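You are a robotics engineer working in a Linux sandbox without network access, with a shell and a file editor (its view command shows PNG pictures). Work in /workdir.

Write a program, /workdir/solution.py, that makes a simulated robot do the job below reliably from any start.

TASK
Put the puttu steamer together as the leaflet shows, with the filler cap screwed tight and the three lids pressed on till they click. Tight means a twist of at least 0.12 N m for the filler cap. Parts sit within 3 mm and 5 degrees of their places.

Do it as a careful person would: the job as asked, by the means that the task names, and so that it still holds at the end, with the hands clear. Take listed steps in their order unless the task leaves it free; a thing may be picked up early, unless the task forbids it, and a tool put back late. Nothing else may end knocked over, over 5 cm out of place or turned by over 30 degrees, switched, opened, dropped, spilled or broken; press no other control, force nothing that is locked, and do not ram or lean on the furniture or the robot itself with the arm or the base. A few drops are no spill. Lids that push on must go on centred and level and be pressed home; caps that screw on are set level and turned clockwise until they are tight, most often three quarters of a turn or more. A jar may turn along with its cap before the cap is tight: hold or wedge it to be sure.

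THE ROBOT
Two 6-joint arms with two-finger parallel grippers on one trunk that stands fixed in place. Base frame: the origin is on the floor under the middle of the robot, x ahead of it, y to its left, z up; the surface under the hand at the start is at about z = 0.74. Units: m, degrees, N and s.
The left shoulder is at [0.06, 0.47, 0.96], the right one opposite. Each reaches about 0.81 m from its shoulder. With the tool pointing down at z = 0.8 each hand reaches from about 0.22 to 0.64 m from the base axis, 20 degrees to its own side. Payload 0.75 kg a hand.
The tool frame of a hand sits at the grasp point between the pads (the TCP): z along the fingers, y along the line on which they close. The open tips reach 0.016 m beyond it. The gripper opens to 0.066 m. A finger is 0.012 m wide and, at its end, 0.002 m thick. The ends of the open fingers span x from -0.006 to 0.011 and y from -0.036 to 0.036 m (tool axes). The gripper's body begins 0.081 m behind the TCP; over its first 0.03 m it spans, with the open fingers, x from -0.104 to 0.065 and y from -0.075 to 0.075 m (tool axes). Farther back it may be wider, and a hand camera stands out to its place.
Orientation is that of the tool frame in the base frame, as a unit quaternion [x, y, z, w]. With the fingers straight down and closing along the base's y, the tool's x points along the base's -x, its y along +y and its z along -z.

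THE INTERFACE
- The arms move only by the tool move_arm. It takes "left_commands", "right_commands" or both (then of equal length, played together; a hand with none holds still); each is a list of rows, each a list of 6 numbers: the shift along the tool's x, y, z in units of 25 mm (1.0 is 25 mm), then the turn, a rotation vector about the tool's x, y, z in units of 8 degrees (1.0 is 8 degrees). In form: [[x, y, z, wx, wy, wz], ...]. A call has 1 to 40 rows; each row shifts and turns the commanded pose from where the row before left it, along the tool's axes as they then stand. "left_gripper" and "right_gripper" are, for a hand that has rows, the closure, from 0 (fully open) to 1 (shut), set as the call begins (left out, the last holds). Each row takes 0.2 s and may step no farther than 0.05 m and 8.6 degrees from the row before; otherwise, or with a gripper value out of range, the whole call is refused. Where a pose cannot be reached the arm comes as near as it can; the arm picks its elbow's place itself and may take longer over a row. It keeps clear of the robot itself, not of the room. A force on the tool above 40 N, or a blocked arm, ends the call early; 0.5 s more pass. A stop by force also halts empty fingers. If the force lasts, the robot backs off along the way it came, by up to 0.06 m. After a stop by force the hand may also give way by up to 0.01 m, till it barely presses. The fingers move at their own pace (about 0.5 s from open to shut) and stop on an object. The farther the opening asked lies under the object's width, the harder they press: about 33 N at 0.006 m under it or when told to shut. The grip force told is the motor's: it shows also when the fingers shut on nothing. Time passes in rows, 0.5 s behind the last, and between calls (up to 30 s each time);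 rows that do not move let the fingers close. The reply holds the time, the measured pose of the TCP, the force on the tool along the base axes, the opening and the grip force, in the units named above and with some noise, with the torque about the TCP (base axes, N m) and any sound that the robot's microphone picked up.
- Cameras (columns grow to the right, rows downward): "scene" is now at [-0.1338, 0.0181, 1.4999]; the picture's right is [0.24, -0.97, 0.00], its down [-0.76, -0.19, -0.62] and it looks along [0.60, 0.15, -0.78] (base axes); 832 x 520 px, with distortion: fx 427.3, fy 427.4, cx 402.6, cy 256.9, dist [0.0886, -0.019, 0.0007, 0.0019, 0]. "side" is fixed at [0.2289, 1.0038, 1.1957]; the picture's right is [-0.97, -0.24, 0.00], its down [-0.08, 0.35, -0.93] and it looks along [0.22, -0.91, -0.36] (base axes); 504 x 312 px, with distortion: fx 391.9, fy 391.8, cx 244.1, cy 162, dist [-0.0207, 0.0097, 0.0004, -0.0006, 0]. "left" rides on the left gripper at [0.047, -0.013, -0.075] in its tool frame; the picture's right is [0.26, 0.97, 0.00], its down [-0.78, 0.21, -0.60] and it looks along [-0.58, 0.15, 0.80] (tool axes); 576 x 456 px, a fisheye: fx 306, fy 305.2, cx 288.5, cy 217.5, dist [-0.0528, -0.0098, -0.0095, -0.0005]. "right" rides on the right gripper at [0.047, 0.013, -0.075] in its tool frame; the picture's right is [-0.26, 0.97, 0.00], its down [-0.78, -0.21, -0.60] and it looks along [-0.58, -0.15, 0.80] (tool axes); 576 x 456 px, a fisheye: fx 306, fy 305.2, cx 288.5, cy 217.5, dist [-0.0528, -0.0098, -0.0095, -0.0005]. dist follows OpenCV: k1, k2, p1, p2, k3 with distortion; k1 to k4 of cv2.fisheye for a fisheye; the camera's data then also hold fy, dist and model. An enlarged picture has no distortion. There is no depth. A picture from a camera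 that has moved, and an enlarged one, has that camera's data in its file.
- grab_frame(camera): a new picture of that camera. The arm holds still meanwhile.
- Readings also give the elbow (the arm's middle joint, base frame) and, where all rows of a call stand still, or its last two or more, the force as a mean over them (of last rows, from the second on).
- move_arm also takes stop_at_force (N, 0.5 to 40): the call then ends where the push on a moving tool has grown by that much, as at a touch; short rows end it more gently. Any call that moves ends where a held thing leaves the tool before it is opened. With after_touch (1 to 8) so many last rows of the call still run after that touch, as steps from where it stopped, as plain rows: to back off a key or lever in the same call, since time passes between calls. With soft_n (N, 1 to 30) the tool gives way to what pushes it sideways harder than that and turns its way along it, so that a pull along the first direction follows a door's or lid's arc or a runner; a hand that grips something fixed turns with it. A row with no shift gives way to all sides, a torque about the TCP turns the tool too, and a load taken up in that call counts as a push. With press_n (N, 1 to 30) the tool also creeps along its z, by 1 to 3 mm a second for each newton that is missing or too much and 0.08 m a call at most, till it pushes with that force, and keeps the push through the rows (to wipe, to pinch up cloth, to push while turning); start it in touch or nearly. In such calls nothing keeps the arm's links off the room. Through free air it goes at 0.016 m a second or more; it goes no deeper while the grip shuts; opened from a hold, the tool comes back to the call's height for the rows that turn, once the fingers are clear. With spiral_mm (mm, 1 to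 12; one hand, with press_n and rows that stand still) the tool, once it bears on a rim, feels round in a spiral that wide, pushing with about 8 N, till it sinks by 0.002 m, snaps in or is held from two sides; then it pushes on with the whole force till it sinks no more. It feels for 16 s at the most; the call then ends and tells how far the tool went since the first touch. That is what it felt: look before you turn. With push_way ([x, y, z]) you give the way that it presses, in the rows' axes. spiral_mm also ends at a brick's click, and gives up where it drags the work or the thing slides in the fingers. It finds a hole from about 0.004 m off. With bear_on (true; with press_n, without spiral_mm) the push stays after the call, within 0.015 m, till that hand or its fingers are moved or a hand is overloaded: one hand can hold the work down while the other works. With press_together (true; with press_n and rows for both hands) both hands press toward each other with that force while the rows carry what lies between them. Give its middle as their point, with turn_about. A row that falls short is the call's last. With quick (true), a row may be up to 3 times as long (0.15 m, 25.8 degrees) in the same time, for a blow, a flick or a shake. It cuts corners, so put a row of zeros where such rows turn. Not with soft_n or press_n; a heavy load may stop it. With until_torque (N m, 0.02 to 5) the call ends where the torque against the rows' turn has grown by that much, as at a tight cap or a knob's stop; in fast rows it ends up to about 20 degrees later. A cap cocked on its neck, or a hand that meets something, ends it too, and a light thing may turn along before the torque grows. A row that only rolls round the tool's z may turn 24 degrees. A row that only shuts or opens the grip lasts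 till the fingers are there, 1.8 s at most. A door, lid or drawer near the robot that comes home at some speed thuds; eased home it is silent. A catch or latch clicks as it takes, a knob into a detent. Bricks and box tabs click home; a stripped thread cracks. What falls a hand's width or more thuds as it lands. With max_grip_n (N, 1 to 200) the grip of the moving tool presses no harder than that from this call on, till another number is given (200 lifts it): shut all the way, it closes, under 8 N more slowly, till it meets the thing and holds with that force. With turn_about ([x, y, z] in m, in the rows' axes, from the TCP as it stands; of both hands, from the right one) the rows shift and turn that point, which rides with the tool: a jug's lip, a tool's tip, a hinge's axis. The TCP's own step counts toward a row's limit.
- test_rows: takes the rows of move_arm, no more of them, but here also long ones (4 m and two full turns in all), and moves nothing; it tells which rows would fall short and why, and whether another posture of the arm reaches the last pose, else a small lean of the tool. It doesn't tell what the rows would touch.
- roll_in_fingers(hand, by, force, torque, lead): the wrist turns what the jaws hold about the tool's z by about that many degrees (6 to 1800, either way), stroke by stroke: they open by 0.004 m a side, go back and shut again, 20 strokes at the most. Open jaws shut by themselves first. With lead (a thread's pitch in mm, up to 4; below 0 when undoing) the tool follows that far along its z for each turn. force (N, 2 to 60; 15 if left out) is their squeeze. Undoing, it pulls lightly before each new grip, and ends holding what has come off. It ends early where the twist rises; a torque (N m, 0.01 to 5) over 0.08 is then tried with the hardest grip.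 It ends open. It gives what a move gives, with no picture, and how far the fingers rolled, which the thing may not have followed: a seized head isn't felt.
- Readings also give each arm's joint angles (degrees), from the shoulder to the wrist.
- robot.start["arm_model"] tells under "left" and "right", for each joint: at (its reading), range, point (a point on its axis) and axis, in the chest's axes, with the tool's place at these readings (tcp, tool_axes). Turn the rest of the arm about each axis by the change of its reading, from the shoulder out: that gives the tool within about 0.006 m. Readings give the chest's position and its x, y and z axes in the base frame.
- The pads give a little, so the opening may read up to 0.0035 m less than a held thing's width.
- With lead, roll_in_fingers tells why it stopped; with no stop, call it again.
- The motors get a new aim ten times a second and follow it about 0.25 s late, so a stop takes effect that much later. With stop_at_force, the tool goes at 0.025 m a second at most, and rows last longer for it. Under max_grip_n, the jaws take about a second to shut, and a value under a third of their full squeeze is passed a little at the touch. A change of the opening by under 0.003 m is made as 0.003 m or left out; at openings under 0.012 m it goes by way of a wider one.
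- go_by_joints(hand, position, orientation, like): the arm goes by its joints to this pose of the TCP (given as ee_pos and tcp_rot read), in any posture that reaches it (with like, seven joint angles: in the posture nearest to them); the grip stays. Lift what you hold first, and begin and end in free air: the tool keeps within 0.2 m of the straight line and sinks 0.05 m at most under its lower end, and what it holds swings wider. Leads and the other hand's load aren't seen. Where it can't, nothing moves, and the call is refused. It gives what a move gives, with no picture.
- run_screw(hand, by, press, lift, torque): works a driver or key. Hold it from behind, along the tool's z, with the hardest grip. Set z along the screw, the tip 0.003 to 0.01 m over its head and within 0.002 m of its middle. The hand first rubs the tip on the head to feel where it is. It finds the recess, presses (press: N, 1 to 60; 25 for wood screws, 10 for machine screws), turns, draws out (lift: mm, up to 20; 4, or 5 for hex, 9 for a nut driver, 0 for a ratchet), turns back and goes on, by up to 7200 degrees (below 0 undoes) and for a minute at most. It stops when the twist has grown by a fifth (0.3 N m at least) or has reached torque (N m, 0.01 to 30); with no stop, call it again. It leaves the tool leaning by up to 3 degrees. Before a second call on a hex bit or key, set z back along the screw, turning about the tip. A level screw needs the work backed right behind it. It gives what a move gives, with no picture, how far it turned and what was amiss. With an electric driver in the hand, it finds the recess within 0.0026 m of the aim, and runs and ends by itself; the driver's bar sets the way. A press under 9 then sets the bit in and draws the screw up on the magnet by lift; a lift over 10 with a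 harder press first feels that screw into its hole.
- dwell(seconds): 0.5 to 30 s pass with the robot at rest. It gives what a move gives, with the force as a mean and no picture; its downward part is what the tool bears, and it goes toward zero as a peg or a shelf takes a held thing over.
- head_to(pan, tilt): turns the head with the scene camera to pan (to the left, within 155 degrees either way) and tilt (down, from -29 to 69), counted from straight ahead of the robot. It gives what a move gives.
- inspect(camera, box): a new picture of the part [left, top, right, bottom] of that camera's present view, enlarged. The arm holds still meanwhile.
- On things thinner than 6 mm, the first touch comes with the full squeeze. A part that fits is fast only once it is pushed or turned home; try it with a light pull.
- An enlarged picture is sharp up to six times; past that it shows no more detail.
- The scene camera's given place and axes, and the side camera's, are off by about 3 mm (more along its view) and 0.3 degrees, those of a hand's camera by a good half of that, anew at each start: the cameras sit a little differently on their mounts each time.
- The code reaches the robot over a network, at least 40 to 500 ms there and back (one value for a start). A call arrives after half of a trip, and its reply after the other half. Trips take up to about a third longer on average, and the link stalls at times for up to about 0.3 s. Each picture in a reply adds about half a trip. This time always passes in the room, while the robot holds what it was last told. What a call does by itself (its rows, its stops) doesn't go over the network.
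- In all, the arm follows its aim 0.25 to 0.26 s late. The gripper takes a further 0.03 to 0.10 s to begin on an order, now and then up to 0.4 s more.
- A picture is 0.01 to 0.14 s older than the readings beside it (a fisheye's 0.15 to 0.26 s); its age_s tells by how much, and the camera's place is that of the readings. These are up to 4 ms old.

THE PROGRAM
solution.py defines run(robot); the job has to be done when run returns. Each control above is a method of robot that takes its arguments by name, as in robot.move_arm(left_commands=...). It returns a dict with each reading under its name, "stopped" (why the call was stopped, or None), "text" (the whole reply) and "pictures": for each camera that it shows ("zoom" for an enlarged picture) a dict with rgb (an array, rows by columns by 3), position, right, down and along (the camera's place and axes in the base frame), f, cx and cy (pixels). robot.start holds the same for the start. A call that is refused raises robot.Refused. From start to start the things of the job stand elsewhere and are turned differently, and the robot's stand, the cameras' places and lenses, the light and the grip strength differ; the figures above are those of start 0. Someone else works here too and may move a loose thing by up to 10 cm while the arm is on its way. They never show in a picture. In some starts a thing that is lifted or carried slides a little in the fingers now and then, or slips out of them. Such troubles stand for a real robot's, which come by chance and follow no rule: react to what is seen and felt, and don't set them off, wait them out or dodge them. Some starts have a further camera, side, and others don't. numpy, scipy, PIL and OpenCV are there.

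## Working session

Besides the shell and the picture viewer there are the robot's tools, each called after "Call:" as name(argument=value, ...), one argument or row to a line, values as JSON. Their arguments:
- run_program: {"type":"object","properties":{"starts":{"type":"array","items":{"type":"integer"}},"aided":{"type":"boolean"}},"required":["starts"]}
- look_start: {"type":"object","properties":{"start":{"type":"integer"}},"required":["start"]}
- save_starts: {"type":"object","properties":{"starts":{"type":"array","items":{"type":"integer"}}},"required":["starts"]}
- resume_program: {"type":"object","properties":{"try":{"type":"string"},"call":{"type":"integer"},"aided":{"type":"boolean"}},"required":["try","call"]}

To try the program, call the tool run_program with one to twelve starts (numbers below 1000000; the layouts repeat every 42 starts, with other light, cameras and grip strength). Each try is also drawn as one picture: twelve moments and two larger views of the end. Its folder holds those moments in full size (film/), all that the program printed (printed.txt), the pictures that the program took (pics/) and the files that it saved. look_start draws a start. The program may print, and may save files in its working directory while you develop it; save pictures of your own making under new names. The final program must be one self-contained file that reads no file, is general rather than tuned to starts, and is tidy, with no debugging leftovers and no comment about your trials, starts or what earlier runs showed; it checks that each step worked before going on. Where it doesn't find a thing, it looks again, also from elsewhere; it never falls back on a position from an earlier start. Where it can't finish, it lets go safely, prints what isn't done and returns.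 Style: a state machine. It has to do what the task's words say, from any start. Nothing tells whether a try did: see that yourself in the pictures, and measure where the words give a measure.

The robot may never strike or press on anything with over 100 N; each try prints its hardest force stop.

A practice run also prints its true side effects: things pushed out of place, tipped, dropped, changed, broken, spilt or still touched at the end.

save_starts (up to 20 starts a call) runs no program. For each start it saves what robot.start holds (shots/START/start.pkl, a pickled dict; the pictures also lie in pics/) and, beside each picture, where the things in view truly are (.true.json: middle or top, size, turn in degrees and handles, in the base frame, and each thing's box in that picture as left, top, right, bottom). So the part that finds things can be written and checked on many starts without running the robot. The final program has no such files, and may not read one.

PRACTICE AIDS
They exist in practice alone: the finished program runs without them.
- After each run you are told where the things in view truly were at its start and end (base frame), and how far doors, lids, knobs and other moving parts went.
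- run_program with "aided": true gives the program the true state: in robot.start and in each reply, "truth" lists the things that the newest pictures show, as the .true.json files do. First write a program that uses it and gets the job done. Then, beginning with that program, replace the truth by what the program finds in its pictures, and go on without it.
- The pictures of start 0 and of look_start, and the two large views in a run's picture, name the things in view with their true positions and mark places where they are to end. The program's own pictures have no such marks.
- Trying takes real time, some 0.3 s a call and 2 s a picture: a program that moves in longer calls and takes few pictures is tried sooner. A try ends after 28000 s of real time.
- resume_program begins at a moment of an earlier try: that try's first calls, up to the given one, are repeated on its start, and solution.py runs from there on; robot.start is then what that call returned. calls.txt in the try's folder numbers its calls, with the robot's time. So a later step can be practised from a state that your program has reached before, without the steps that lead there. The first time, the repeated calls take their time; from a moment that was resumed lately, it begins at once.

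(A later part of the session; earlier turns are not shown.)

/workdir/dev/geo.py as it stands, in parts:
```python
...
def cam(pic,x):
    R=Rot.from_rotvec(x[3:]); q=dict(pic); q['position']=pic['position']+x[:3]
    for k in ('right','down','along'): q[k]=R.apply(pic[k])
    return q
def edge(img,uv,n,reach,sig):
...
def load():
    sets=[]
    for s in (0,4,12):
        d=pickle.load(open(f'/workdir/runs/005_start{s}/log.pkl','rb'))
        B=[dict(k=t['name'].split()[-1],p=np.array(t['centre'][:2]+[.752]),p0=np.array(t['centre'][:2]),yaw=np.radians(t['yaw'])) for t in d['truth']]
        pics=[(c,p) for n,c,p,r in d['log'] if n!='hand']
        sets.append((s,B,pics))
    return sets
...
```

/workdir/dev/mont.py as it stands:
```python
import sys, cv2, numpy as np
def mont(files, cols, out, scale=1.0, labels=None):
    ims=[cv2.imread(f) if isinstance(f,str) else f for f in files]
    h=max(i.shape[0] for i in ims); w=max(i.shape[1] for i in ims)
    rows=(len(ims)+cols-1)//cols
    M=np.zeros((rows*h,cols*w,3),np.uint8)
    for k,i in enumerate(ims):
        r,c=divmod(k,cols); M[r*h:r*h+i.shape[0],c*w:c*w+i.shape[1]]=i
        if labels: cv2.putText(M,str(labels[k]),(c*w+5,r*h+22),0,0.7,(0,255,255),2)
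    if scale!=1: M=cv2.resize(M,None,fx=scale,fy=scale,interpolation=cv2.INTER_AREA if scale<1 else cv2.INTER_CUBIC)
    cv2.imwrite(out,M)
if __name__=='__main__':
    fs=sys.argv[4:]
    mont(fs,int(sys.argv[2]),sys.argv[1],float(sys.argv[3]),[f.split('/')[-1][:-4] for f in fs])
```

View /workdir/tmp/m.png

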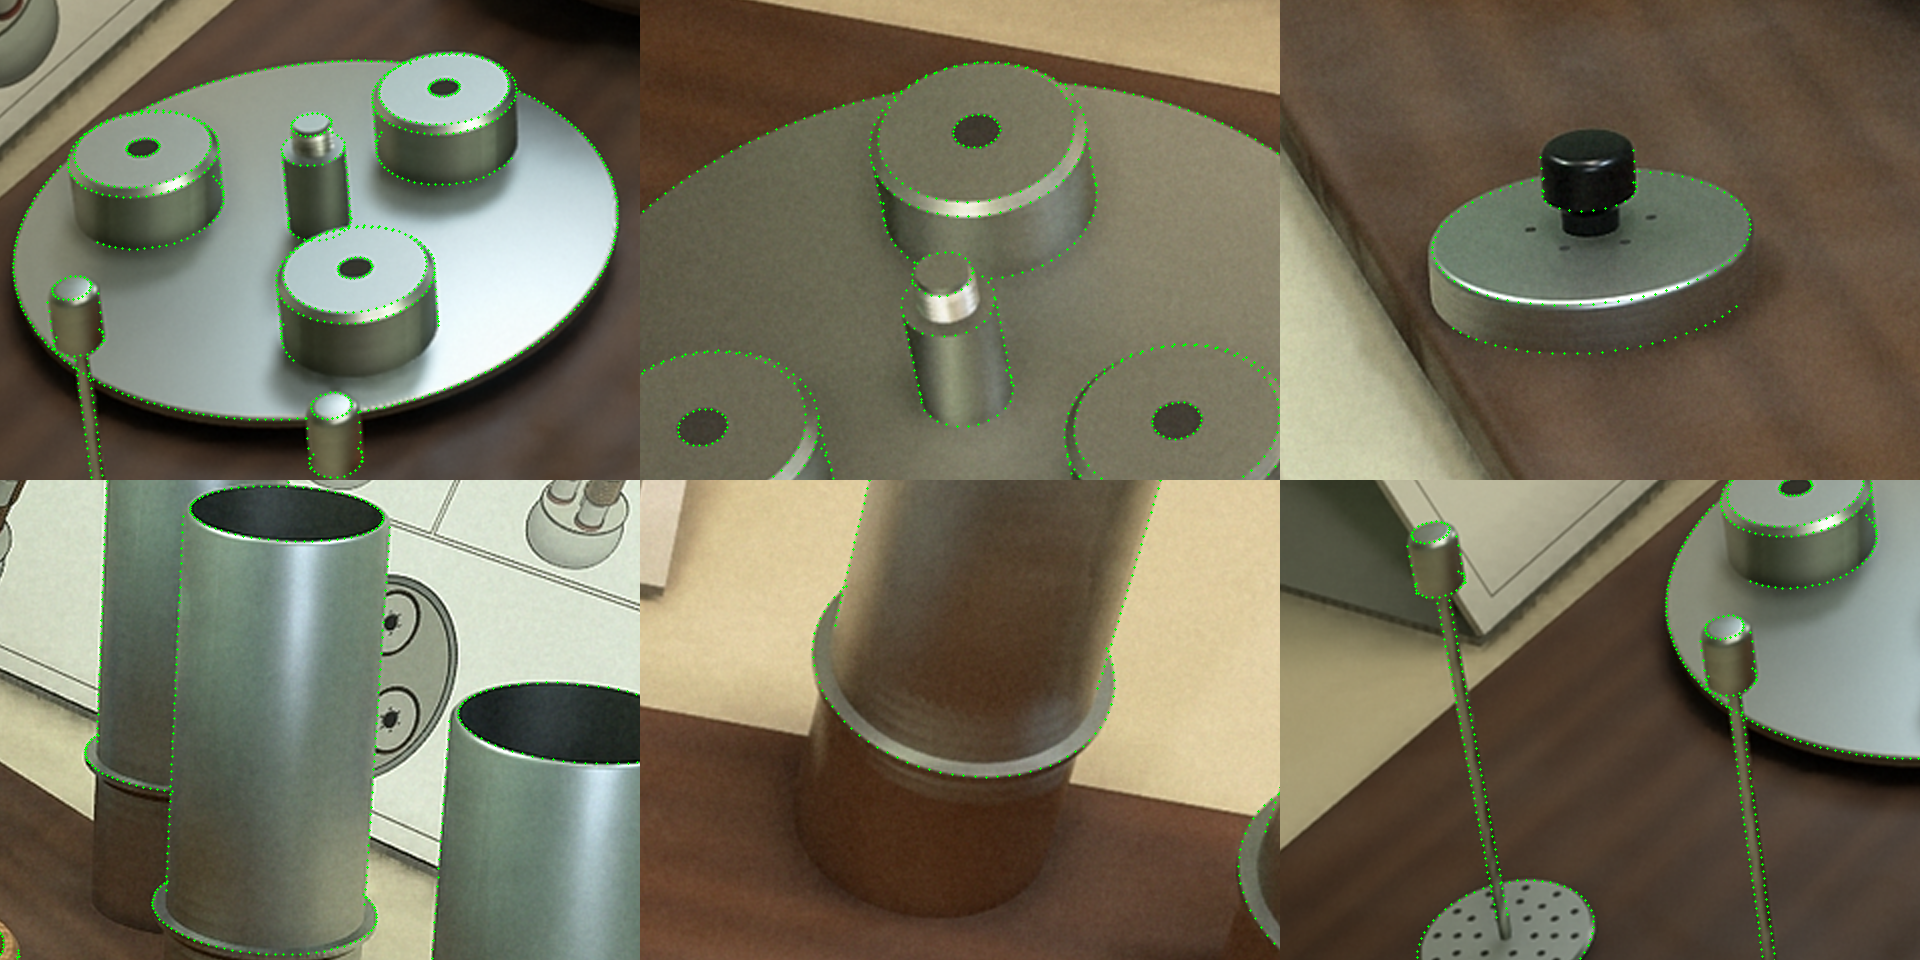

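```bash
cd /workdir
mkdir -p src; cat > src/10_math.py <<'E'
import itertools

import cv2
import numpy as np
from scipy.spatial.transform import Rotation

MM = 0.001
UP = np.array([0.0, 0.0, 1.0])


class Trouble(Exception):
    """A step didn't work out."""


# ---------------------------------------------------------------- rigid motions (4 x 4 matrices)

def norm(v):
    return np.linalg.norm(v, axis=-1)


def unit(v):
    return v / np.maximum(norm(v), 1e-12)[..., None]


def heading(angle):
    return np.stack([np.cos(angle), np.sin(angle), 0 * angle], -1)


def turn(rotvec):
    return cv2.Rodrigues(np.asarray(rotvec, float))[0]


def rotvec(rot):
    return Rotation.from_matrix(rot).as_rotvec()


def pose(pos=(0, 0, 0), rot=np.eye(3)):
    out = np.eye(4)
    out[:3, :3], out[:3, 3] = rot, pos
    return out


def inverse(T):
    return pose(-T[:3, :3].T @ T[:3, 3], T[:3, :3].T)


def apply(T, points):
    return np.asarray(points) @ T[:3, :3].T + T[:3, 3]


def shifted(T, by):
    return pose(T[:3, 3] + by, T[:3, :3])


def nudged(T, twist):
    """T shifted by twist[:3] and turned about its own origin by twist[3:], in the outer axes."""
    return pose(T[:3, 3] + twist[:3], turn(twist[3:]) @ T[:3, :3])


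def twist_between(A, B):
    """The twist that nudges A onto B."""
    return np.r_[B[:3, 3] - A[:3, 3], rotvec(B[:3, :3] @ A[:3, :3].T)]


def swing(a, b):
    """The shortest rotation that takes the direction a to b."""
    axis = np.cross(a, b)
    return turn(unit(axis) * np.arctan2(norm(axis), a @ b))


def angle_between(a, b):
    return np.degrees(np.arctan2(norm(np.cross(a, b)), a @ b))


def wrapped(angle):
    return (angle + np.pi) % (2 * np.pi) - np.pi


def spread(shift, tilt):
    """Covariance of a twist from deviations in mm and degrees (each one number, or three)."""
    return np.diag(np.r_[np.ones(3) * shift * MM, np.radians(np.ones(3) * tilt)] ** 2 + 1e-16)


E
cat > src/20_parts.py <<'E'
# ---------------------------------------------------------------- the parts (mm, from the middle of each foot)

NOZZLES = 52 * heading(np.radians([0.0, 120.0, 240.0]))


def rim(r, z, at=(0, 0, 0), weight=1.0):
    """A circular edge."""
    return ("rim", r, z, z, np.array(at, float), weight)


def wall(r, low, high, at=(0, 0, 0), weight=1.0):
    """The two sides of a cylinder, as seen from the eye."""
    return ("wall", r, low, high, np.array(at, float), weight)


def solid(inner, outer, low, high, at=(0, 0, 0)):
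    """A hollow cylinder that hides what is behind it and that the hands must not hit."""
    return (at[0], at[1], inner, outer, low, high)


EDGES = {
    "pot": [rim(85, 85), rim(72.6, 84.6)],
    "plate": [rim(86.9, 9.9), wall(9, 12, 35), rim(9, 36.5, weight=0.5)]
    + [edge for at in NOZZLES for edge in
       (rim(4.65, 30.5, at, 2.0), rim(19.5, 30.4, at, 0.6), rim(21.5, 28.4, at, 0.6), rim(21.5, 10.3, at, 0.4))],
    "cap": [rim(12.5, 14), wall(12.9, 1, 13), rim(12.9, 0.5, weight=0.5)],
    "ring": [rim(28, 7), rim(22.3, 6.9), rim(27.9, 0.3, weight=0.6)],
    "tube": [rim(23.4, 150, weight=1.5), wall(25, 48, 148), wall(25, 2, 42, weight=0.5), rim(28.2, 44.7, weight=0.7),
             rim(25, 0, weight=0.4)],
    "sleeve": [rim(26, 49.8, weight=1.5), rim(29.6, 48), wall(29.8, 3, 47), rim(29.8, 2.2, weight=0.6)],
    "sieve": [rim(21, 2.4, weight=1.5), wall(1.3, 10, 105, weight=0.7), wall(5.4, 111, 122), rim(5.4, 110.2),
              rim(4.2, 124.3, weight=0.5)],
    "lid": [rim(27, 8.6), rim(27.5, 0, weight=0.5), wall(7.9, 18, 24), rim(7.9, 17), rim(7.2, 25.2, weight=0.7)],
}
SOLIDS = {
    "pot": [solid(73, 85, 83, 85), solid(84, 93, 28, 58), solid(72, 84, 10, 72), solid(0, 62, 0, 10)],
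    "plate": [solid(0, 87, 7, 10), solid(0, 9, 10, 36.5), solid(0, 5.7, 36, 44.6)]
    + [solid(0, 21.5, 10, 28.5, at) for at in NOZZLES] + [solid(0, 19.5, 28, 30.4, at) for at in NOZZLES],
    "cap": [solid(0, 12.8, 0, 14)],
    "ring": [solid(22.3, 28, 0, 7)],
    "tube": [solid(23.2, 25, 0, 150), solid(23.2, 28.2, 42.5, 45)],
    "sleeve": [solid(26, 29.8, 0, 49)],
    "sieve": [solid(0, 21, 0, 2.5), solid(0, 1.5, 2, 110), solid(0, 5.4, 110, 124)],
    "lid": [solid(0, 27.4, 0, 8.6), solid(0, 5, 8, 17), solid(0, 7.8, 17, 25)],
}
COUNT = {"pot": 1, "plate": 1, "cap": 1, "ring": 3, "tube": 3, "sleeve": 3, "sieve": 3, "lid": 3}


class Part:
    """One part and where it is thought to be."""

    def __init__(self, kind, T):
        self.kind, self.T = kind, T

    @property
    def pos(self):
        return self.T[:3, 3]

    @property
    def axis(self):
        return self.T[:3, 2]

    def at(self, height):
        """The point on its axis at that height in mm."""
        return self.pos + self.axis * height * MM

    def outline(self, eye, step):
        """Points on its edges, some step mm apart, with their directions and weights."""
        eye = apply(inverse(self.T), eye) / MM
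        points, ways, weights = [], [], []
        for shape, r, low, high, at, weight in EDGES[self.kind]:
            if shape == "rim":
                out = heading(np.linspace(0, 2 * np.pi, int(np.clip(2 * np.pi * r / step, 12, 120)), endpoint=False))
                z, way = np.full(len(out), low), np.cross(UP, out)
            else:
                dx, dy = (eye - at)[:2]
                if np.hypot(dx, dy) < 1.3 * r:
                    continue
                n = int(np.clip((high - low) / step, 3, 30))
                out = heading(np.arctan2(dy, dx) + np.arccos(r / np.hypot(dx, dy)) * np.repeat([1, -1], n))
                z, way = np.tile(np.linspace(low, high, n), 2), np.tile(UP, (2 * n, 1))
            points.append(at + r * out + z[:, None] * UP)
            ways.append(way)
            weights.append(np.full(len(z), weight))
        return apply(self.T, np.vstack(points) * MM), np.vstack(ways) @ self.T[:3, :3].T, np.hstack(weights)

    def hides(self, points, eye):
        """Which of the points it hides from the eye."""
        back = inverse(self.T)
        p = apply(back, points) / MM
        ray = apply(back, eye) / MM - p + 1e-9
        hidden = np.zeros(len(p), bool)
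        for x, y, inner, outer, low, high in SOLIDS[self.kind]:
            ends = np.clip([(low + 0.7 - p[:, 2]) / ray[:, 2], (high - 0.7 - p[:, 2]) / ray[:, 2]], 0, 1)
            first, last = ends.min(0), ends.max(0)
            q, d = p[:, :2] - (x, y), ray[:, :2]
            nearest = np.clip(-(q * d).sum(1) / (d * d).sum(1), first, last)
            near, one, other = (norm(q + t[:, None] * d) for t in (nearest, first, last))
            hidden |= (last > first) & (near < outer - 0.6) & (np.maximum(one, other) > inner + 0.6)
        return hidden

    def distance(self, points):
        """How far each point is from it (m)."""
        p = apply(inverse(self.T), points) / MM
        gaps = []
        for x, y, inner, outer, low, high in SOLIDS[self.kind]:
            r, z = np.hypot(p[..., 0] - x, p[..., 1] - y), p[..., 2]
            across, along = np.maximum(inner - r, r - outer), np.maximum(low - z, z - high)
            gaps.append(np.hypot(np.maximum(across, 0), np.maximum(along, 0)) + np.minimum(np.maximum(across, along), 0))
        return np.min(gaps, 0) * MM


E
cat > src/30_vision.py <<'E'
# ---------------------------------------------------------------- pictures, and fitting the parts' edges to them

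class View:
    """A picture and its camera. T is the camera's pose; free marks the pixels that may show parts."""

    def __init__(self, pic):
        self.rgb = pic["rgb"]
        self.size = np.array(self.rgb.shape[1::-1])
        self.f = np.array([pic["f"], pic.get("fy", pic["f"])])
        self.centre = np.array([pic["cx"], pic["cy"]])
        self.dist, self.fisheye = pic.get("dist"), pic.get("model") == "fisheye"
        axes = Rotation.from_matrix(np.column_stack([pic["right"], pic["down"], pic["along"]]))
        self.T = pose(pic["position"], axes.as_matrix())
        self.free = np.zeros(self.rgb.shape[:2], np.uint8)
        self.free[3:-3, 3:-3] = 1
        if self.fisheye:
            rows, cols = np.indices(self.free.shape)
            self.free[np.hypot(cols - self.centre[0], rows - self.centre[1]) > 0.96 * self.f[0]] = 0
        self.image = np.sqrt(self.rgb.astype(np.float32) + 12) * 24
        self.smooth = cv2.GaussianBlur(self.image, (0, 0), 0.7)
        self.maps = {}

    @property
    def eye(self):
        return self.T[:3, 3]

    def project(self, points):
        c = apply(inverse(self.T), points)
        if self.fisheye:
            r = norm(c[..., :2]) + 1e-12
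            angle = np.minimum(np.arctan2(r, c[..., 2]), 1.3)
            xy = c[..., :2] * (angle * np.polyval(np.r_[self.dist[::-1], 1], angle ** 2) / r)[..., None]
        else:
            xy = c[..., :2] / np.maximum(c[..., 2:], 1e-3)
            if self.dist is not None:
                k1, k2, p1, p2, k3 = self.dist
                x, y = np.clip(xy[..., 0], -1.8, 1.8), np.clip(xy[..., 1], -1.8, 1.8)
                r2 = x * x + y * y
                gain = 1 + r2 * (k1 + r2 * (k2 + r2 * k3))
                xy = np.stack([x * gain + 2 * p1 * x * y + p2 * (r2 + 2 * x * x),
                               y * gain + 2 * p2 * x * y + p1 * (r2 + 2 * y * y)], -1)
        return xy * self.f + self.centre

    def shows(self, uv):
        at = np.clip(np.round(uv).astype(int), 0, self.size - 1)
        return self.free[at[..., 1], at[..., 0]] > 0

    def cover(self, points, margin):
        """Rule out the part of the picture that a convex body with these corners takes up."""
        hull = cv2.convexHull(np.clip(self.project(points), -9999, 9999).astype(np.int32))
        cv2.fillConvexPoly(self.free, hull, 0)
        cv2.polylines(self.free, [hull], True, 0, 2 * margin)

    def edge_maps(self, blur):
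        """For each of eight directions, how surely (0 to 1) an edge across it lies near each pixel."""
        if blur not in self.maps:
            if 0 not in self.maps:
                soft = cv2.GaussianBlur(self.image, (0, 0), 1.0)
                dx, dy = cv2.Sobel(soft, -1, 1, 0) / 8, cv2.Sobel(soft, -1, 0, 1) / 8
                xx, yy, xy = (dx * dx).sum(2), (dy * dy).sum(2), (dx * dy).sum(2)
                way, strength = 0.5 * np.arctan2(2 * xy, xx - yy), np.hypot(xx - yy, 2 * xy)
                sure = strength / (strength + 20 + 12 * np.median(strength))
                self.maps[0] = [(sure * np.cos(way - k * np.pi / 8) ** 12).astype(np.float32) for k in range(8)]
            disc = cv2.getStructuringElement(cv2.MORPH_ELLIPSE, (2 * (blur // 2) + 1,) * 2)
            maps = np.array([cv2.GaussianBlur(cv2.dilate(m, disc), (0, 0), 0.5 * blur) for m in self.maps[0]])
            maps[:, self.free == 0] = 0.2
            self.maps[blur] = maps
        return self.maps[blur]

    def edges_across(self, uv, normal, reach):
        """The edges on a line across each point: offsets in pixels, and how sure each is (0 where there is none)."""
        steps = np.arange(-reach - 1.5, reach + 1.6, 0.5)
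        line = steps[None, :, None] * normal[:, None]
        along = normal[:, ::-1] * (1, -1)
        colour = sum(cv2.remap(self.smooth, ((uv + k * along)[:, None] + line).astype(np.float32), None,
                               cv2.INTER_LINEAR, borderMode=cv2.BORDER_REPLICATE) for k in (-1.5, 0, 1.5)) / 3
        slope = norm(colour[:, 4:] - colour[:, :-4])
        before, here, after = slope[:, :-2], slope[:, 1:-1], slope[:, 2:]
        peak = (here >= before) & (here > after)
        offset = steps[3:-3] + 0.25 * peak * (before - after) / np.minimum(before - 2 * here + after, -1e-6)
        return offset, peak * here ** 2 / (here ** 2 + 14 * here + 150)


class Freedom:
    """A way in which a fit may move some parts and cameras together: a twist about T's origin with covariance cov."""

    def __init__(self, T, cov, members):
        self.T, self.cov, self.members = T, cov, members
        self.start = T

    def move(self, twist):
        motion = nudged(self.T, twist) @ inverse(self.T)
        for thing in [self] + self.members:
            thing.T = motion @ thing.T


def free_part(part, cov):
    return Freedom(part.T, cov, [part])


class Fit:
    """Moves the freedoms till the edges of the parts lie on those in the views. Others only hide things."""

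    def __init__(self, views, parts, freedoms, others=()):
        self.views, self.parts, self.freedoms, self.others = views, parts, freedoms, list(others)
        self.prior = np.zeros((6 * len(freedoms),) * 2)
        for k, freedom in enumerate(freedoms):
            self.prior[6 * k:6 * k + 6, 6 * k:6 * k + 6] = freedom.cov
        self.cov, self.match, self.seen = self.prior, {}, {}

    def samples(self, view, pixels):
        """Visible edge points, so many pixels apart: place, normal, weight, owner and derivative by the twists."""
        found = []
        for index, part in enumerate(self.parts):
            step = pixels * norm(part.at(20) - view.eye) / view.f[0] / MM
            points, ways, weights = part.outline(view.eye, step)
            found.append((points, ways, weights, np.full(len(points), index)))
        columns = [np.concatenate(column) for column in zip(*found)]
        columns = [column[view.shows(view.project(columns[0]))] for column in columns]
        for part in self.parts + self.others:
            if len(columns[0]):
                clear = ~part.hides(columns[0], view.eye)
                columns = [column[clear] for column in columns]
        points, ways, weights, owner = columns
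        uv = view.project(points)
        slope = np.stack([view.project(points + 1e-5 * e) - uv for e in np.eye(3)], -1) / 1e-5
        normal = unit((slope @ ways[..., None])[..., 0])[:, ::-1] * (1, -1)
        derivative = []
        for freedom in self.freedoms:
            sign = np.array([part in freedom.members for part in self.parts], int)[owner] - (view in freedom.members)
            lever = np.cross((points - freedom.T[:3, 3])[:, None], slope)
            derivative.append(np.concatenate([slope, lever], -1) * sign[:, None, None])
        return uv, normal, weights, owner, np.concatenate(derivative, -1)

    def offsets(self):
        return np.concatenate([twist_between(freedom.start, freedom.T) for freedom in self.freedoms])

    def move(self, twists):
        for freedom, twist in zip(self.freedoms, twists.reshape(-1, 6)):
            freedom.move(twist)

    def search(self, rounds=5, draws=1500):
        """Find the edges roughly, anywhere within the freedoms' covariance."""
        random = np.random.default_rng(0)
        cov, stiffness = 1.5 * self.prior, np.linalg.inv(self.prior)
        for _ in range(rounds):
            twists = random.standard_normal((draws, len(cov))) @ np.linalg.cholesky(cov + 1e-18 * np.eye(len(cov))).T
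            twists[0] = 0
            total = twists + self.offsets()
            score, blurs = -0.15 * ((total @ stiffness) * total).sum(1), []
            for view in self.views:
                uv, normal, weights, _, derivative = self.samples(view, 9)
                if len(uv) < 6:
                    continue
                moves = (derivative.reshape(-1, len(cov)) @ twists.T).reshape(len(uv), 2, -1).astype(np.float32)
                blurs.append(int(np.clip(np.median(moves.std(2)) / 3.5, 1, 5)))
                cols, rows = (np.clip(moves[:, k] + uv[:, k, None] + 0.5, 0, view.size[k] - 1).astype(int) for k in (0, 1))
                way = np.round(np.arctan2(normal[:, 1], normal[:, 0]) * 8 / np.pi).astype(int) % 8
                score = score + weights @ view.edge_maps(blurs[-1])[way[:, None], rows, cols]
            if not blurs:
                break
            best = twists[np.argsort(-score)[:30]]
            self.move(best[0])
            cov = 0.6 * (best - best[0]).T @ (best - best[0]) / len(best) + 0.1 * cov
        return self

    def refine(self, widths=(3.0, 2.0, 1.3, 1.0)):
        """Lay the edges exactly; match and seen then tell, per view and part, the share and number that were found."""
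        stiffness = np.linalg.inv(self.prior)
        for width in widths:
            lines = []
            for view in self.views:
                uv, normal, weights, owner, derivative = self.samples(view, 4)
                if len(uv):
                    lines.append((view, weights, owner, (normal[..., None] * derivative).sum(1))
                                 + view.edges_across(uv, normal, np.ceil(3 * width)))
            step, start = np.zeros(len(stiffness)), self.offsets()
            for _ in range(4):
                matrix, pull = stiffness.copy(), -stiffness @ start
                for view, weights, owner, slope, offset, sure in lines:
                    miss = offset - (slope @ step)[:, None]
                    merit = sure * np.exp(-0.5 * (miss / width) ** 2)
                    pick = np.arange(len(merit)), merit.argmax(1)
                    weighted = slope.T * weights * merit[pick] / (3 * width ** 2)
                    matrix += weighted @ slope
                    pull += weighted @ offset[pick]
                    hit = (sure * (abs(miss) < 1.2)).max(1) > 0.2
                    for index, part in enumerate(self.parts):
                        mine = owner == index
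                        self.seen[view, part] = int(hit[mine].sum())
                        self.match[view, part] = (weights * hit)[mine].sum() / max(weights[mine].sum(), 1e-9)
                self.cov = np.linalg.inv(matrix)
                step = self.cov @ pull
            self.move(step)
        return self


E
cat > dev/dbg.py <<'E'
import sys,pickle,glob,os
sys.path.insert(0,'/workdir/dev')
from mont import mont
for f in sorted(glob.glob('/workdir/src/*.py')): exec(compile(open(f).read(),f,'exec'))
np.set_printoptions(precision=3,suppress=True,linewidth=200)
def overlay(view,parts,others=(),scale=1,mask=True):
    im=view.rgb[...,::-1].copy()
    if mask: im[view.free==0]=im[view.free==0]//2+np.array([60,0,0],np.uint8)
    if scale!=1: im=cv2.resize(im,None,fx=scale,fy=scale,interpolation=cv2.INTER_CUBIC)
    if parts:
        uv=Fit([view],parts,[Freedom(np.eye(4),np.eye(6),[])],others).samples(view,5)[0]
        for u,v in np.round((uv+.5)*scale-.5).astype(int): im[v:v+1+(scale>1),u:u+1+(scale>1)]=(0,255,0)
    return im
E
cat > dev/cal1.py <<'E'
exec(open('/workdir/dev/dbg.py').read())
import time
X,BB=pickle.load(open('tmp/geo.pkl','rb'))
def fingers(gap):
    out=[]
    for s in (1,-1):
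        secs=[(16,-3.5,7.5,2),(-15,-14,18,14),(-42,-23,27,24),(-55,-25,37,27),(-80,-22,24,26)]
        for a,b in zip(secs,secs[1:]):
            C=np.array([[x*MM,s*(gap/2+y*MM),z*MM] for z,x0,x1,t in (a,b) for x in (x0,x1) for y in (0,t)])
            out.append(np.vstack([C,(C[:4]+C[4:])/2]))
    return out
res=[];ims=[]
for s in (0,4,12):
    d=pickle.load(open(f'runs/005_start{s}/log.pkl','rb'))
    parts=[Part(b['k'],pose(b['p'],turn([0,0,b['yaw']]))) for b in BB[s]]
    for i,(n,h,pic,r) in enumerate([l for l in d['log'] if l[0]=='hand']):
        t0=time.time()
        v=View(pic); T=pose(r[h+'_ee_pos'],Rotation.from_quat(r[h+'_tcp_rot']).as_matrix())
        for C in fingers(r[h+'_finger_gap']): v.cover(apply(T,C),3)
        cam0=v.T.copy(); fr=Freedom(T,spread(6,3),[v])
        fit=Fit([v],parts,[fr]).search(7,3000).refine()
        tw=twist_between(T,fr.T); n=sum(fit.seen.values()); m=sum(fit.seen[k] for k in fit.seen)/sum(fit.seen[k]/max(fit.match[k],.01) for k in fit.seen)
        sd=np.sqrt(np.diag(fit.cov))
        if s==12: print(s,i,h[0],np.round(r[h+'_joint angles']).astype(int)[[0,1,3,4,5,6]],(tw[:3]*1000).round(1),np.degrees(tw[3:]).round(2),n,round(m,2),(sd[:3].max()*1000).round(2),round(time.time()-t0,1))
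        res.append(dict(s=s,i=i,h=h,r=r,cam0=cam0,cam=v.T,T=T,Tt=fr.T,cov=fit.cov,n=n,m=m))
        if s==12: ims.append(overlay(v,parts))
pickle.dump(res,open('tmp/cal1.pkl','wb'))
k=(0,2,8,23,24,26); mont([ims[i] for i in k],3,'tmp/m.png',1,k)
E
python3 dev/cal1.py
```

```text
12 0 l [ 9 21 77  1 82  9] [-2.2 -0.6  3.9] [-2.93 -0.16 -2.17] 734 0.94 0.51 0.4
12 1 l [ 9 26 87  1 67  9] [-1.3  0.   4.3] [-2.7  -0.13 -1.49] 648 0.92 0.36 0.4
12 2 l [  9  27  87   1  66 -71] [-0.   0.8  3.9] [-2.84 -0.26 -1.31] 883 0.94 0.26 0.5
12 3 l [   9   27   87    1   66 -151] [ 1.4 -0.1  3.7] [-3.18 -0.01 -1.39] 767 0.97 0.23 0.4
12 4 l [   9   27   87    0   66 -174] [ 1.3 -1.   3.4] [-2.99  0.17 -1.38] 748 0.96 0.2 0.4
12 5 l [ 10  27  86   0  69 -95] [0.7 0.2 3.4] [-3.06 -0.09 -1.46] 1134 0.93 0.22 0.6
12 6 l [ 17  30  80 -18  78 -82] [-2.1 -0.5  0.4] [-3.43  1.51 -1.52] 960 0.94 0.26 0.5
12 7 l [  18   30   80  -19   79 -174] [-1.1 -1.1 -0.1] [-3.31  1.81 -1.37] 762 0.95 0.32 0.4
12 8 l [  18   30   79  -19   78 -174] [-1.4 -1.1 -0.1] [-3.19  1.83 -1.45] 775 0.96 0.31 0.4
12 9 l [  20   30   72  -19   87 -174] [-1.  -0.7  0.1] [-3.37  1.92 -1.78] 753 0.96 0.48 0.4
12 10 l [  20   30   72  -19   87 -174] [-1.  -0.7  0.1] [-3.38  1.92 -1.79] 748 0.95 0.46 0.4
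12 11 l [  34   21   92  -17   80 -149] [-1.7 -1.6  0.7] [-2.88  2.67 -1.28] 518 0.96 0.32 0.4
12 12 l [  30   34   72   -7  106 -154] [-0.5 -1.4  0.9] [-4.4   2.48 -1.15] 547 0.97 0.33 0.4
12 13 l [  38   21   74  -16   99 -150] [-1.1 -2.1  0.2] [-2.96  3.1  -2.12] 728 0.97 0.49 0.4
12 14 l [  35   34   50   -9  125 -152] [ 1.3 -0.3  1.1] [-4.08  2.9  -2.39] 467 0.98 0.84 0.3
12 15 l [ 35  34  49  -8 126   8] [-0.6  0.5  2.5] [-3.72  2.55 -2.61] 764 0.96 0.83 0.4
12 16 l [ 35  34  49  -8 126   8] [-0.7  0.5  2.5] [-3.69  2.51 -2.56] 758 0.96 0.84 0.4
12 17 l [ 35  34  49  -8 126  12] [-0.8  0.5  2.8] [-3.72  2.56 -2.65] 795 0.96 0.85 0.5
12 18 l [ 34  23  88 -20  78 -58] [-2.5  0.5  0.9] [-2.47  2.34 -1.39] 876 0.96 0.3 0.5
12 19 l [  10   25   84  -24   80 -174] [-1.5 -1.  -1.3] [-3.51  1.63 -1.38] 806 0.95 0.39 0.5
12 20 l [  17   23   92  -21   87 -167] [-1.5 -2.  -1.4] [-3.9   2.08 -0.97] 595 0.98 0.36 0.4
12 21 r [47 16 85  0 80  2] [-3.3 -3.8  3.5] [0.73 0.75 0.81] 579 0.95 0.8 0.4
12 22 r [47 22 94  0 63  2] [-1.6 -4.   4.3] [0.6  0.83 0.47] 636 0.96 0.54 0.4
12 23 r [58 31 78 -1 51  3] [-0.9 -7.1  3. ] [0.04 0.69 0.53] 880 0.91 0.28 0.5
12 24 r [44 26 78 -2 58  5] [-1.8 -5.   3.3] [0.37 0.65 0.69] 920 0.96 0.3 0.5
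12 25 r [38 28 71  1 52 -2] [-2.3 -5.9  2.5] [0.16 0.37 0.68] 544 0.95 0.38 0.4
12 26 r [ 38  28  70   1  52 158] [ 3.2 -3.7  5.5] [0.21 0.51 0.91] 797 0.96 0.31 0.4
12 27 r [35 25 72  0 84 95] [0.9 0.9 4.7] [1.13 0.87 0.98] 271 0.97 1.14 0.3
```

View /workdir/tmp/m.png

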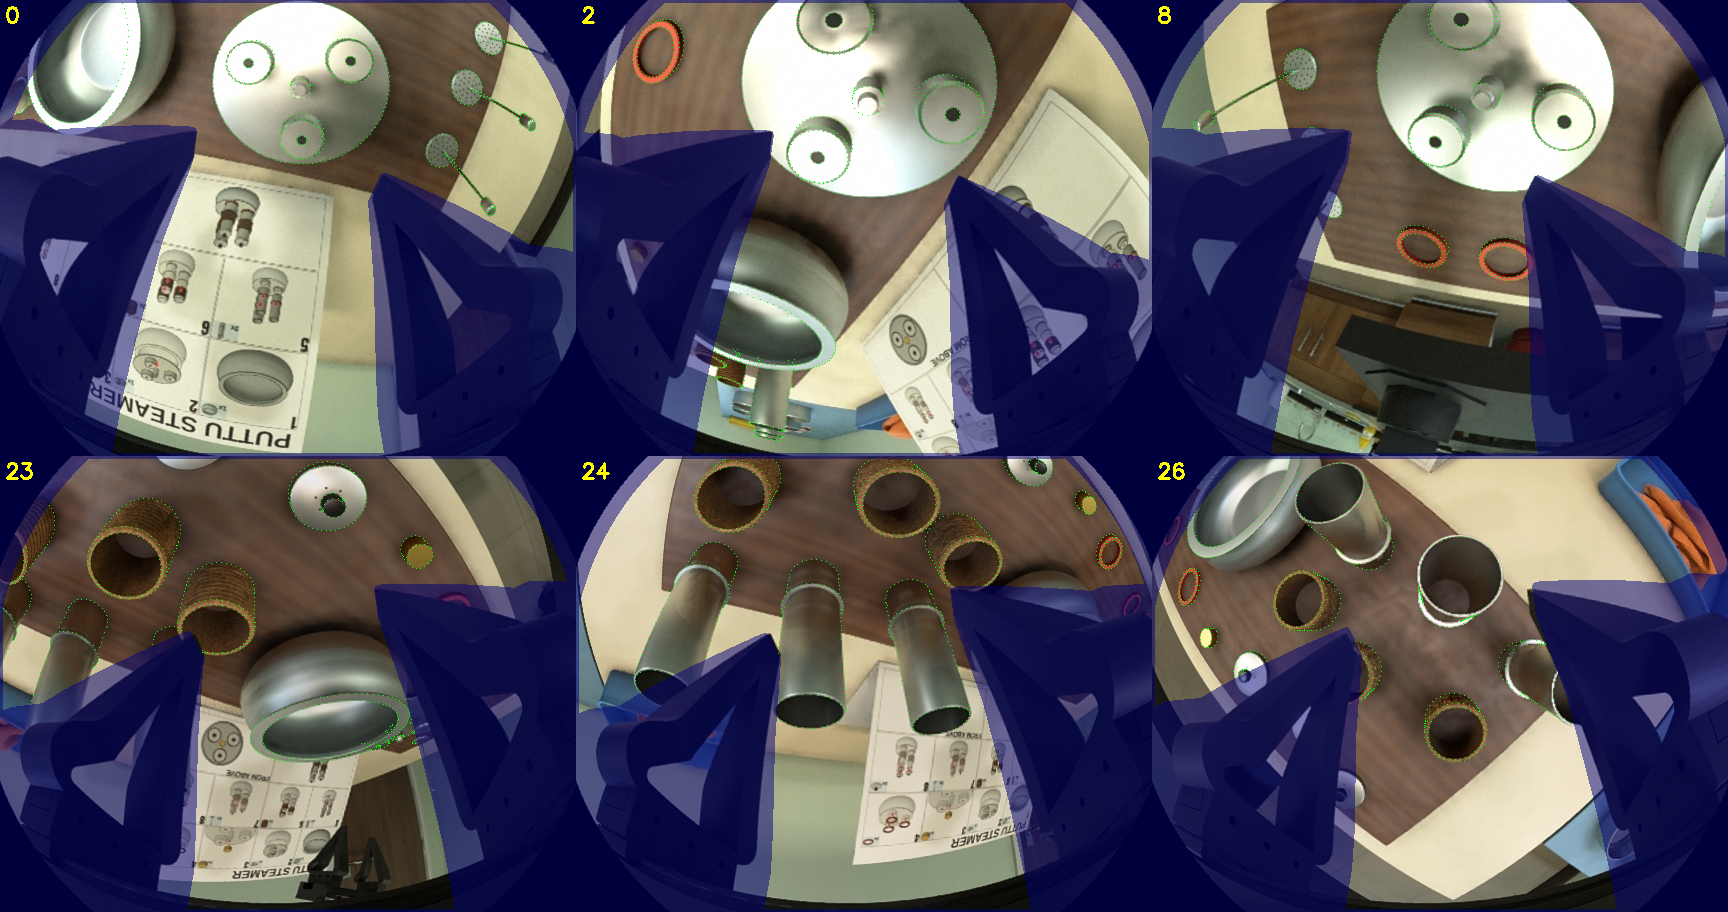

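```bash
cd /workdir; cat > dev/cal2.py <<'E'
exec(open('/workdir/dev/dbg.py').read())
res=pickle.load(open('tmp/cal1.pkl','rb'))
def fk(m,q):
    T=np.eye(4); J=[]
    for i in (0,1,3,4,5,6):
        a=unit(np.array(m['axis'][i])); p=np.array(m['point'][i])+[0,0,.96]
        J.append((apply(T,p),T[:3,:3]@a))
        R=turn(a*np.radians(q[i]-m['at'][i])); T=T@pose(p-R@p,R)
    T=T@pose(np.array(m['tcp'])+[0,0,.96],np.array(m['tool_axes']).T)
    Jm=np.array([np.r_[np.cross(a,T[:3,3]-p),a] for p,a in J]).T
    return T,Jm,J
for s in (0,4,12):
    m=pickle.load(open(f'shots/{s}/start.pkl','rb'))['arm_model']
    for h in ('left',):
        rs=[r for r in res if r['s']==s and r['h']==h and r['m']>.85]
        Y=[];Js=[];Rs=[];Gs=[];fe=[]
        for r in rs:
            T,J,JJ=fk(m[h],r['r'][h+'_joint angles']); fe.append(twist_between(T,r['T']))
            Y.append(twist_between(r['T'],r['Tt'])); Js.append(J); Rs.append(T[:3,:3])
            ms=[(JJ[2][0],.9,1),(JJ[3][0],.7,2),(JJ[4][0],.3,3),(T[:3,3]-.12*T[:3,2],.9,5)]
            Gs.append([sum(np.cross(p-JJ[j][0],[0,0,-9.8*w])@JJ[j][1] for p,w,k in ms if j<=k) for j in range(6)])
        Y=np.array(Y);Js=np.array(Js);Rs=np.array(Rs);Gs=np.array(Gs); fe=np.array(fe)
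        print(s,h,len(rs),'fk err',(fe[:,:3].std(0)*1000).round(2),(fe[:,:3].mean(0)*1000).round(2),np.degrees(fe[:,3:].std(0)).round(2))
        def fit(A,y,sc,name):
            A=A.reshape(-1,A.shape[-1]); x=np.linalg.solve(A.T@A+1e-4*np.eye(A.shape[1]),A.T@y.ravel()); e=(y.ravel()-A@x).reshape(-1,3)
            print('   ',name,(x*sc).round(2),'res',(e.std(0)*sc).round(2)); return e*sc
        fit(Js[:,3:],Y[:,3:],57.3,'rot joints')
        e=fit(np.concatenate([Js[:,3:],(Js[:,3:]*Gs[:,None])[...,[1,3,4]]],2),Y[:,3:],57.3,'rot joints+grav')
        fit(np.concatenate([Js[:,3:],Rs,np.tile(np.eye(3),(len(rs),1,1))],2),Y[:,3:],57.3,'rot joints+tool+world')
        fit(np.concatenate([Js[:,:3,:5],Rs],2),Y[:,:3],1000,'pos joints+tool')
        e2=fit(np.concatenate([Js[:,:3,:5],Rs,np.tile(np.eye(3),(len(rs),1,1))],2),Y[:,:3],1000,'pos joints+tool+world')
        if s==0: print(np.c_[Y[:,:3]*1000,np.degrees(Y[:,3:]),e2,e,[np.array(r['r'][h+'_joint angles'])[[0,1,3,4,5,6]].round() for r in rs]].round(1))
E
python3 dev/cal2.py
```

```text
0 left 21 fk err [0.26 0.24 0.21] [ 0.02 -0.03 -0.18] [0.05 0.06 0.07]
    rot joints [-0.99  0.03  0.03  3.73  0.77  3.13] res [0.18 0.17 0.11]
    rot joints+grav [-0.85  0.16  0.16  3.62  0.75  3.26 -0.03  1.05 -0.25] res [0.17 0.16 0.11]
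    rot joints+tool+world [-0.52  0.01  0.01  3.56  1.01  1.53 -0.26 -0.06 -1.53 -0.14 -0.12  0.52] res [0.04 0.06 0.1 ]
    pos joints+tool [-24.45   0.23  -6.9   56.58  14.22   1.75   0.78  -0.54] res [0.4  0.45 0.3 ]
    pos joints+tool+world [-20.42   0.14   0.89  62.65  13.31   1.86   0.83   0.01   2.93   1.43   2.65] res [0.24 0.19 0.17]
[[  -3.3   -0.2    2.8   -2.9    1.8    4.7   -0.6    0.2    0.2    0.2   -0.    -0.1   17.    14.    87.     1.    79.    16. ]
 [  -2.3    0.7    2.5   -2.7    1.8    5.6    0.1   -0.1    0.1    0.2    0.    -0.2   17.    20.    97.     1.    63.    16. ]
 [   0.3    1.7    2.3   -2.8    1.6    6.1    0.3   -0.3   -0.1   -0.    -0.1    0.3   17.    20.    97.     1.    62.   -63. ]
 [   1.7   -0.1    2.5   -3.2    1.8    5.7    0.2    0.     0.1   -0.3    0.    -0.1   17.    20.    97.     1.    62.  -143. ]
 [   1.4   -1.2    2.1   -3.     1.9    5.7    0.3   -0.1   -0.3   -0.2    0.2   -0.1   17.    20.    97.     0.    62.  -175. ]
 [   0.8    1.     2.2   -3.     1.6    5.6    0.    -0.1   -0.2   -0.2   -0.1   -0.1   18.    20.    96.    -0.    65.   -95. ]
 [  -2.1    2.8   -0.2   -2.7    0.8    5.6   -0.1   -0.1    0.     0.    -0.3   -0.1   26.    23.    91.   -19.    75.   -80. ]
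 [  -2.3    0.1   -1.3   -2.8    1.2    5.7   -0.1   -0.1    0.    -0.     0.1   -0.    26.    24.    91.   -19.    75.  -175. ]
 [  -2.4    0.4   -1.4   -2.8    1.2    5.7   -0.3   -0.    -0.    -0.     0.1   -0.    26.    24.    90.   -20.    74.  -175. ]
 [  -2.     0.3   -1.7   -2.9    1.4    5.3   -0.2    0.2    0.    -0.     0.1    0.1   29.    23.    83.   -19.    83.  -175. ]
 [  -2.1    0.2   -1.7   -2.9    1.4    5.3   -0.3    0.1   -0.     0.     0.1    0.1   29.    23.    83.   -19.    83.  -175. ]
 [  -2.3    0.    -1.2   -2.5    1.7    5.6    0.2   -0.     0.1   -0.     0.1   -0.    36.    10.   102.   -19.    78.  -157. ]
 [  -1.8   -1.     0.3   -1.7    1.3    5.    -0.2    0.5   -0.1   -0.3    0.1    0.1   32.    24.    85.   -12.   104.  -161. ]
 [  -1.7   -0.5   -1.2   -2.5    2.1    4.5    0.    -0.     0.1   -0.1    0.1    0.1   40.     9.    85.   -18.    98.  -159. ]
 [   0.7    0.2    0.6   -1.7    1.8    3.6    0.3    0.2   -0.1   -0.2    0.3    0.1   37.    24.    62.   -12.   125.  -161. ]
 [  -1.7    2.2    3.1   -1.2    1.3    3.4    0.2   -0.3    0.2    0.3   -0.2   -0.    37.    24.    61.   -11.   126.    -1. ]
 [  -1.6    2.3    3.1   -1.2    1.3    3.4    0.3   -0.2    0.3    0.2   -0.2   -0.    37.    24.    61.   -11.   126.    -1. ]
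 [  -2.2    2.6    2.7   -1.2    1.3    3.4   -0.2    0.2   -0.2    0.2   -0.2   -0.    37.    24.    61.   -11.   126.     4. ]
 [  -2.4    3.    -0.3   -2.6    1.3    5.4   -0.    -0.2    0.3    0.1   -0.3    0.    36.    12.    97.   -20.    78.   -67. ]
 [  -2.4   -0.7   -2.6   -2.9    0.6    5.6    0.2   -0.    -0.2    0.     0.2    0.    18.    18.    94.   -24.    79.  -175. ]
 [  -3.3   -1.2   -1.7   -2.1    0.7    5.6   -0.     0.1   -0.3   -0.1    0.1   -0.    26.    17.   100.   -21.    87.  -167. ]]
4 left 21 fk err [0.14 0.21 0.23] [-0.01  0.03  0.04] [0.05 0.06 0.08]
    rot joints [ 0.53 -0.23 -0.23  0.   -0.23 -1.41] res [0.44 0.47 0.56]
    rot joints+grav [ 0.63  0.5   0.5  -0.13 -0.16 -1.33 -0.16  1.33  0.21] res [0.42 0.46 0.56]
    rot joints+tool+world [ 0.37 -0.13 -0.13  1.02 -0.47 -0.72  0.   -0.03  0.72  0.97 -0.38 -0.37] res [0.43 0.44 0.53]
    pos joints+tool [  4.62 -14.43  19.98  -8.48 -30.12  -0.28  -0.28  -0.08] res [1.93 1.33 2.07]
    pos joints+tool+world [  1.6  -19.85  11.47 -12.53 -22.54  -0.46  -0.43  -1.68  -1.78  -1.21  -6.33] res [1.74 1.36 2.11]
12 left 21 fk err [0.2  0.26 0.28] [-0.05 -0.    0.05] [0.06 0.06 0.06]
    rot joints [-0.84  0.06  0.06  3.2  -0.6  -3.42] res [0.19 0.14 0.09]
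    rot joints+grav [-0.73  0.16  0.16  3.06 -0.61 -3.31 -0.02  1.37 -0.3 ] res [0.14 0.14 0.07]
    rot joints+tool+world [-0.42  0.01  0.01  3.07 -0.41 -1.72 -0.23 -0.09  1.72 -0.05 -0.01  0.42] res [0.07 0.06 0.06]
    pos joints+tool [-19.13  -6.73   4.41  50.39  -4.63   1.21   0.31  -1.73] res [0.27 0.4  0.32]
    pos joints+tool+world [-18.94  -4.96   3.95  50.37  -5.94   1.23   0.34  -1.49  -0.27   0.15   0.94] res [0.28 0.39 0.31]
```

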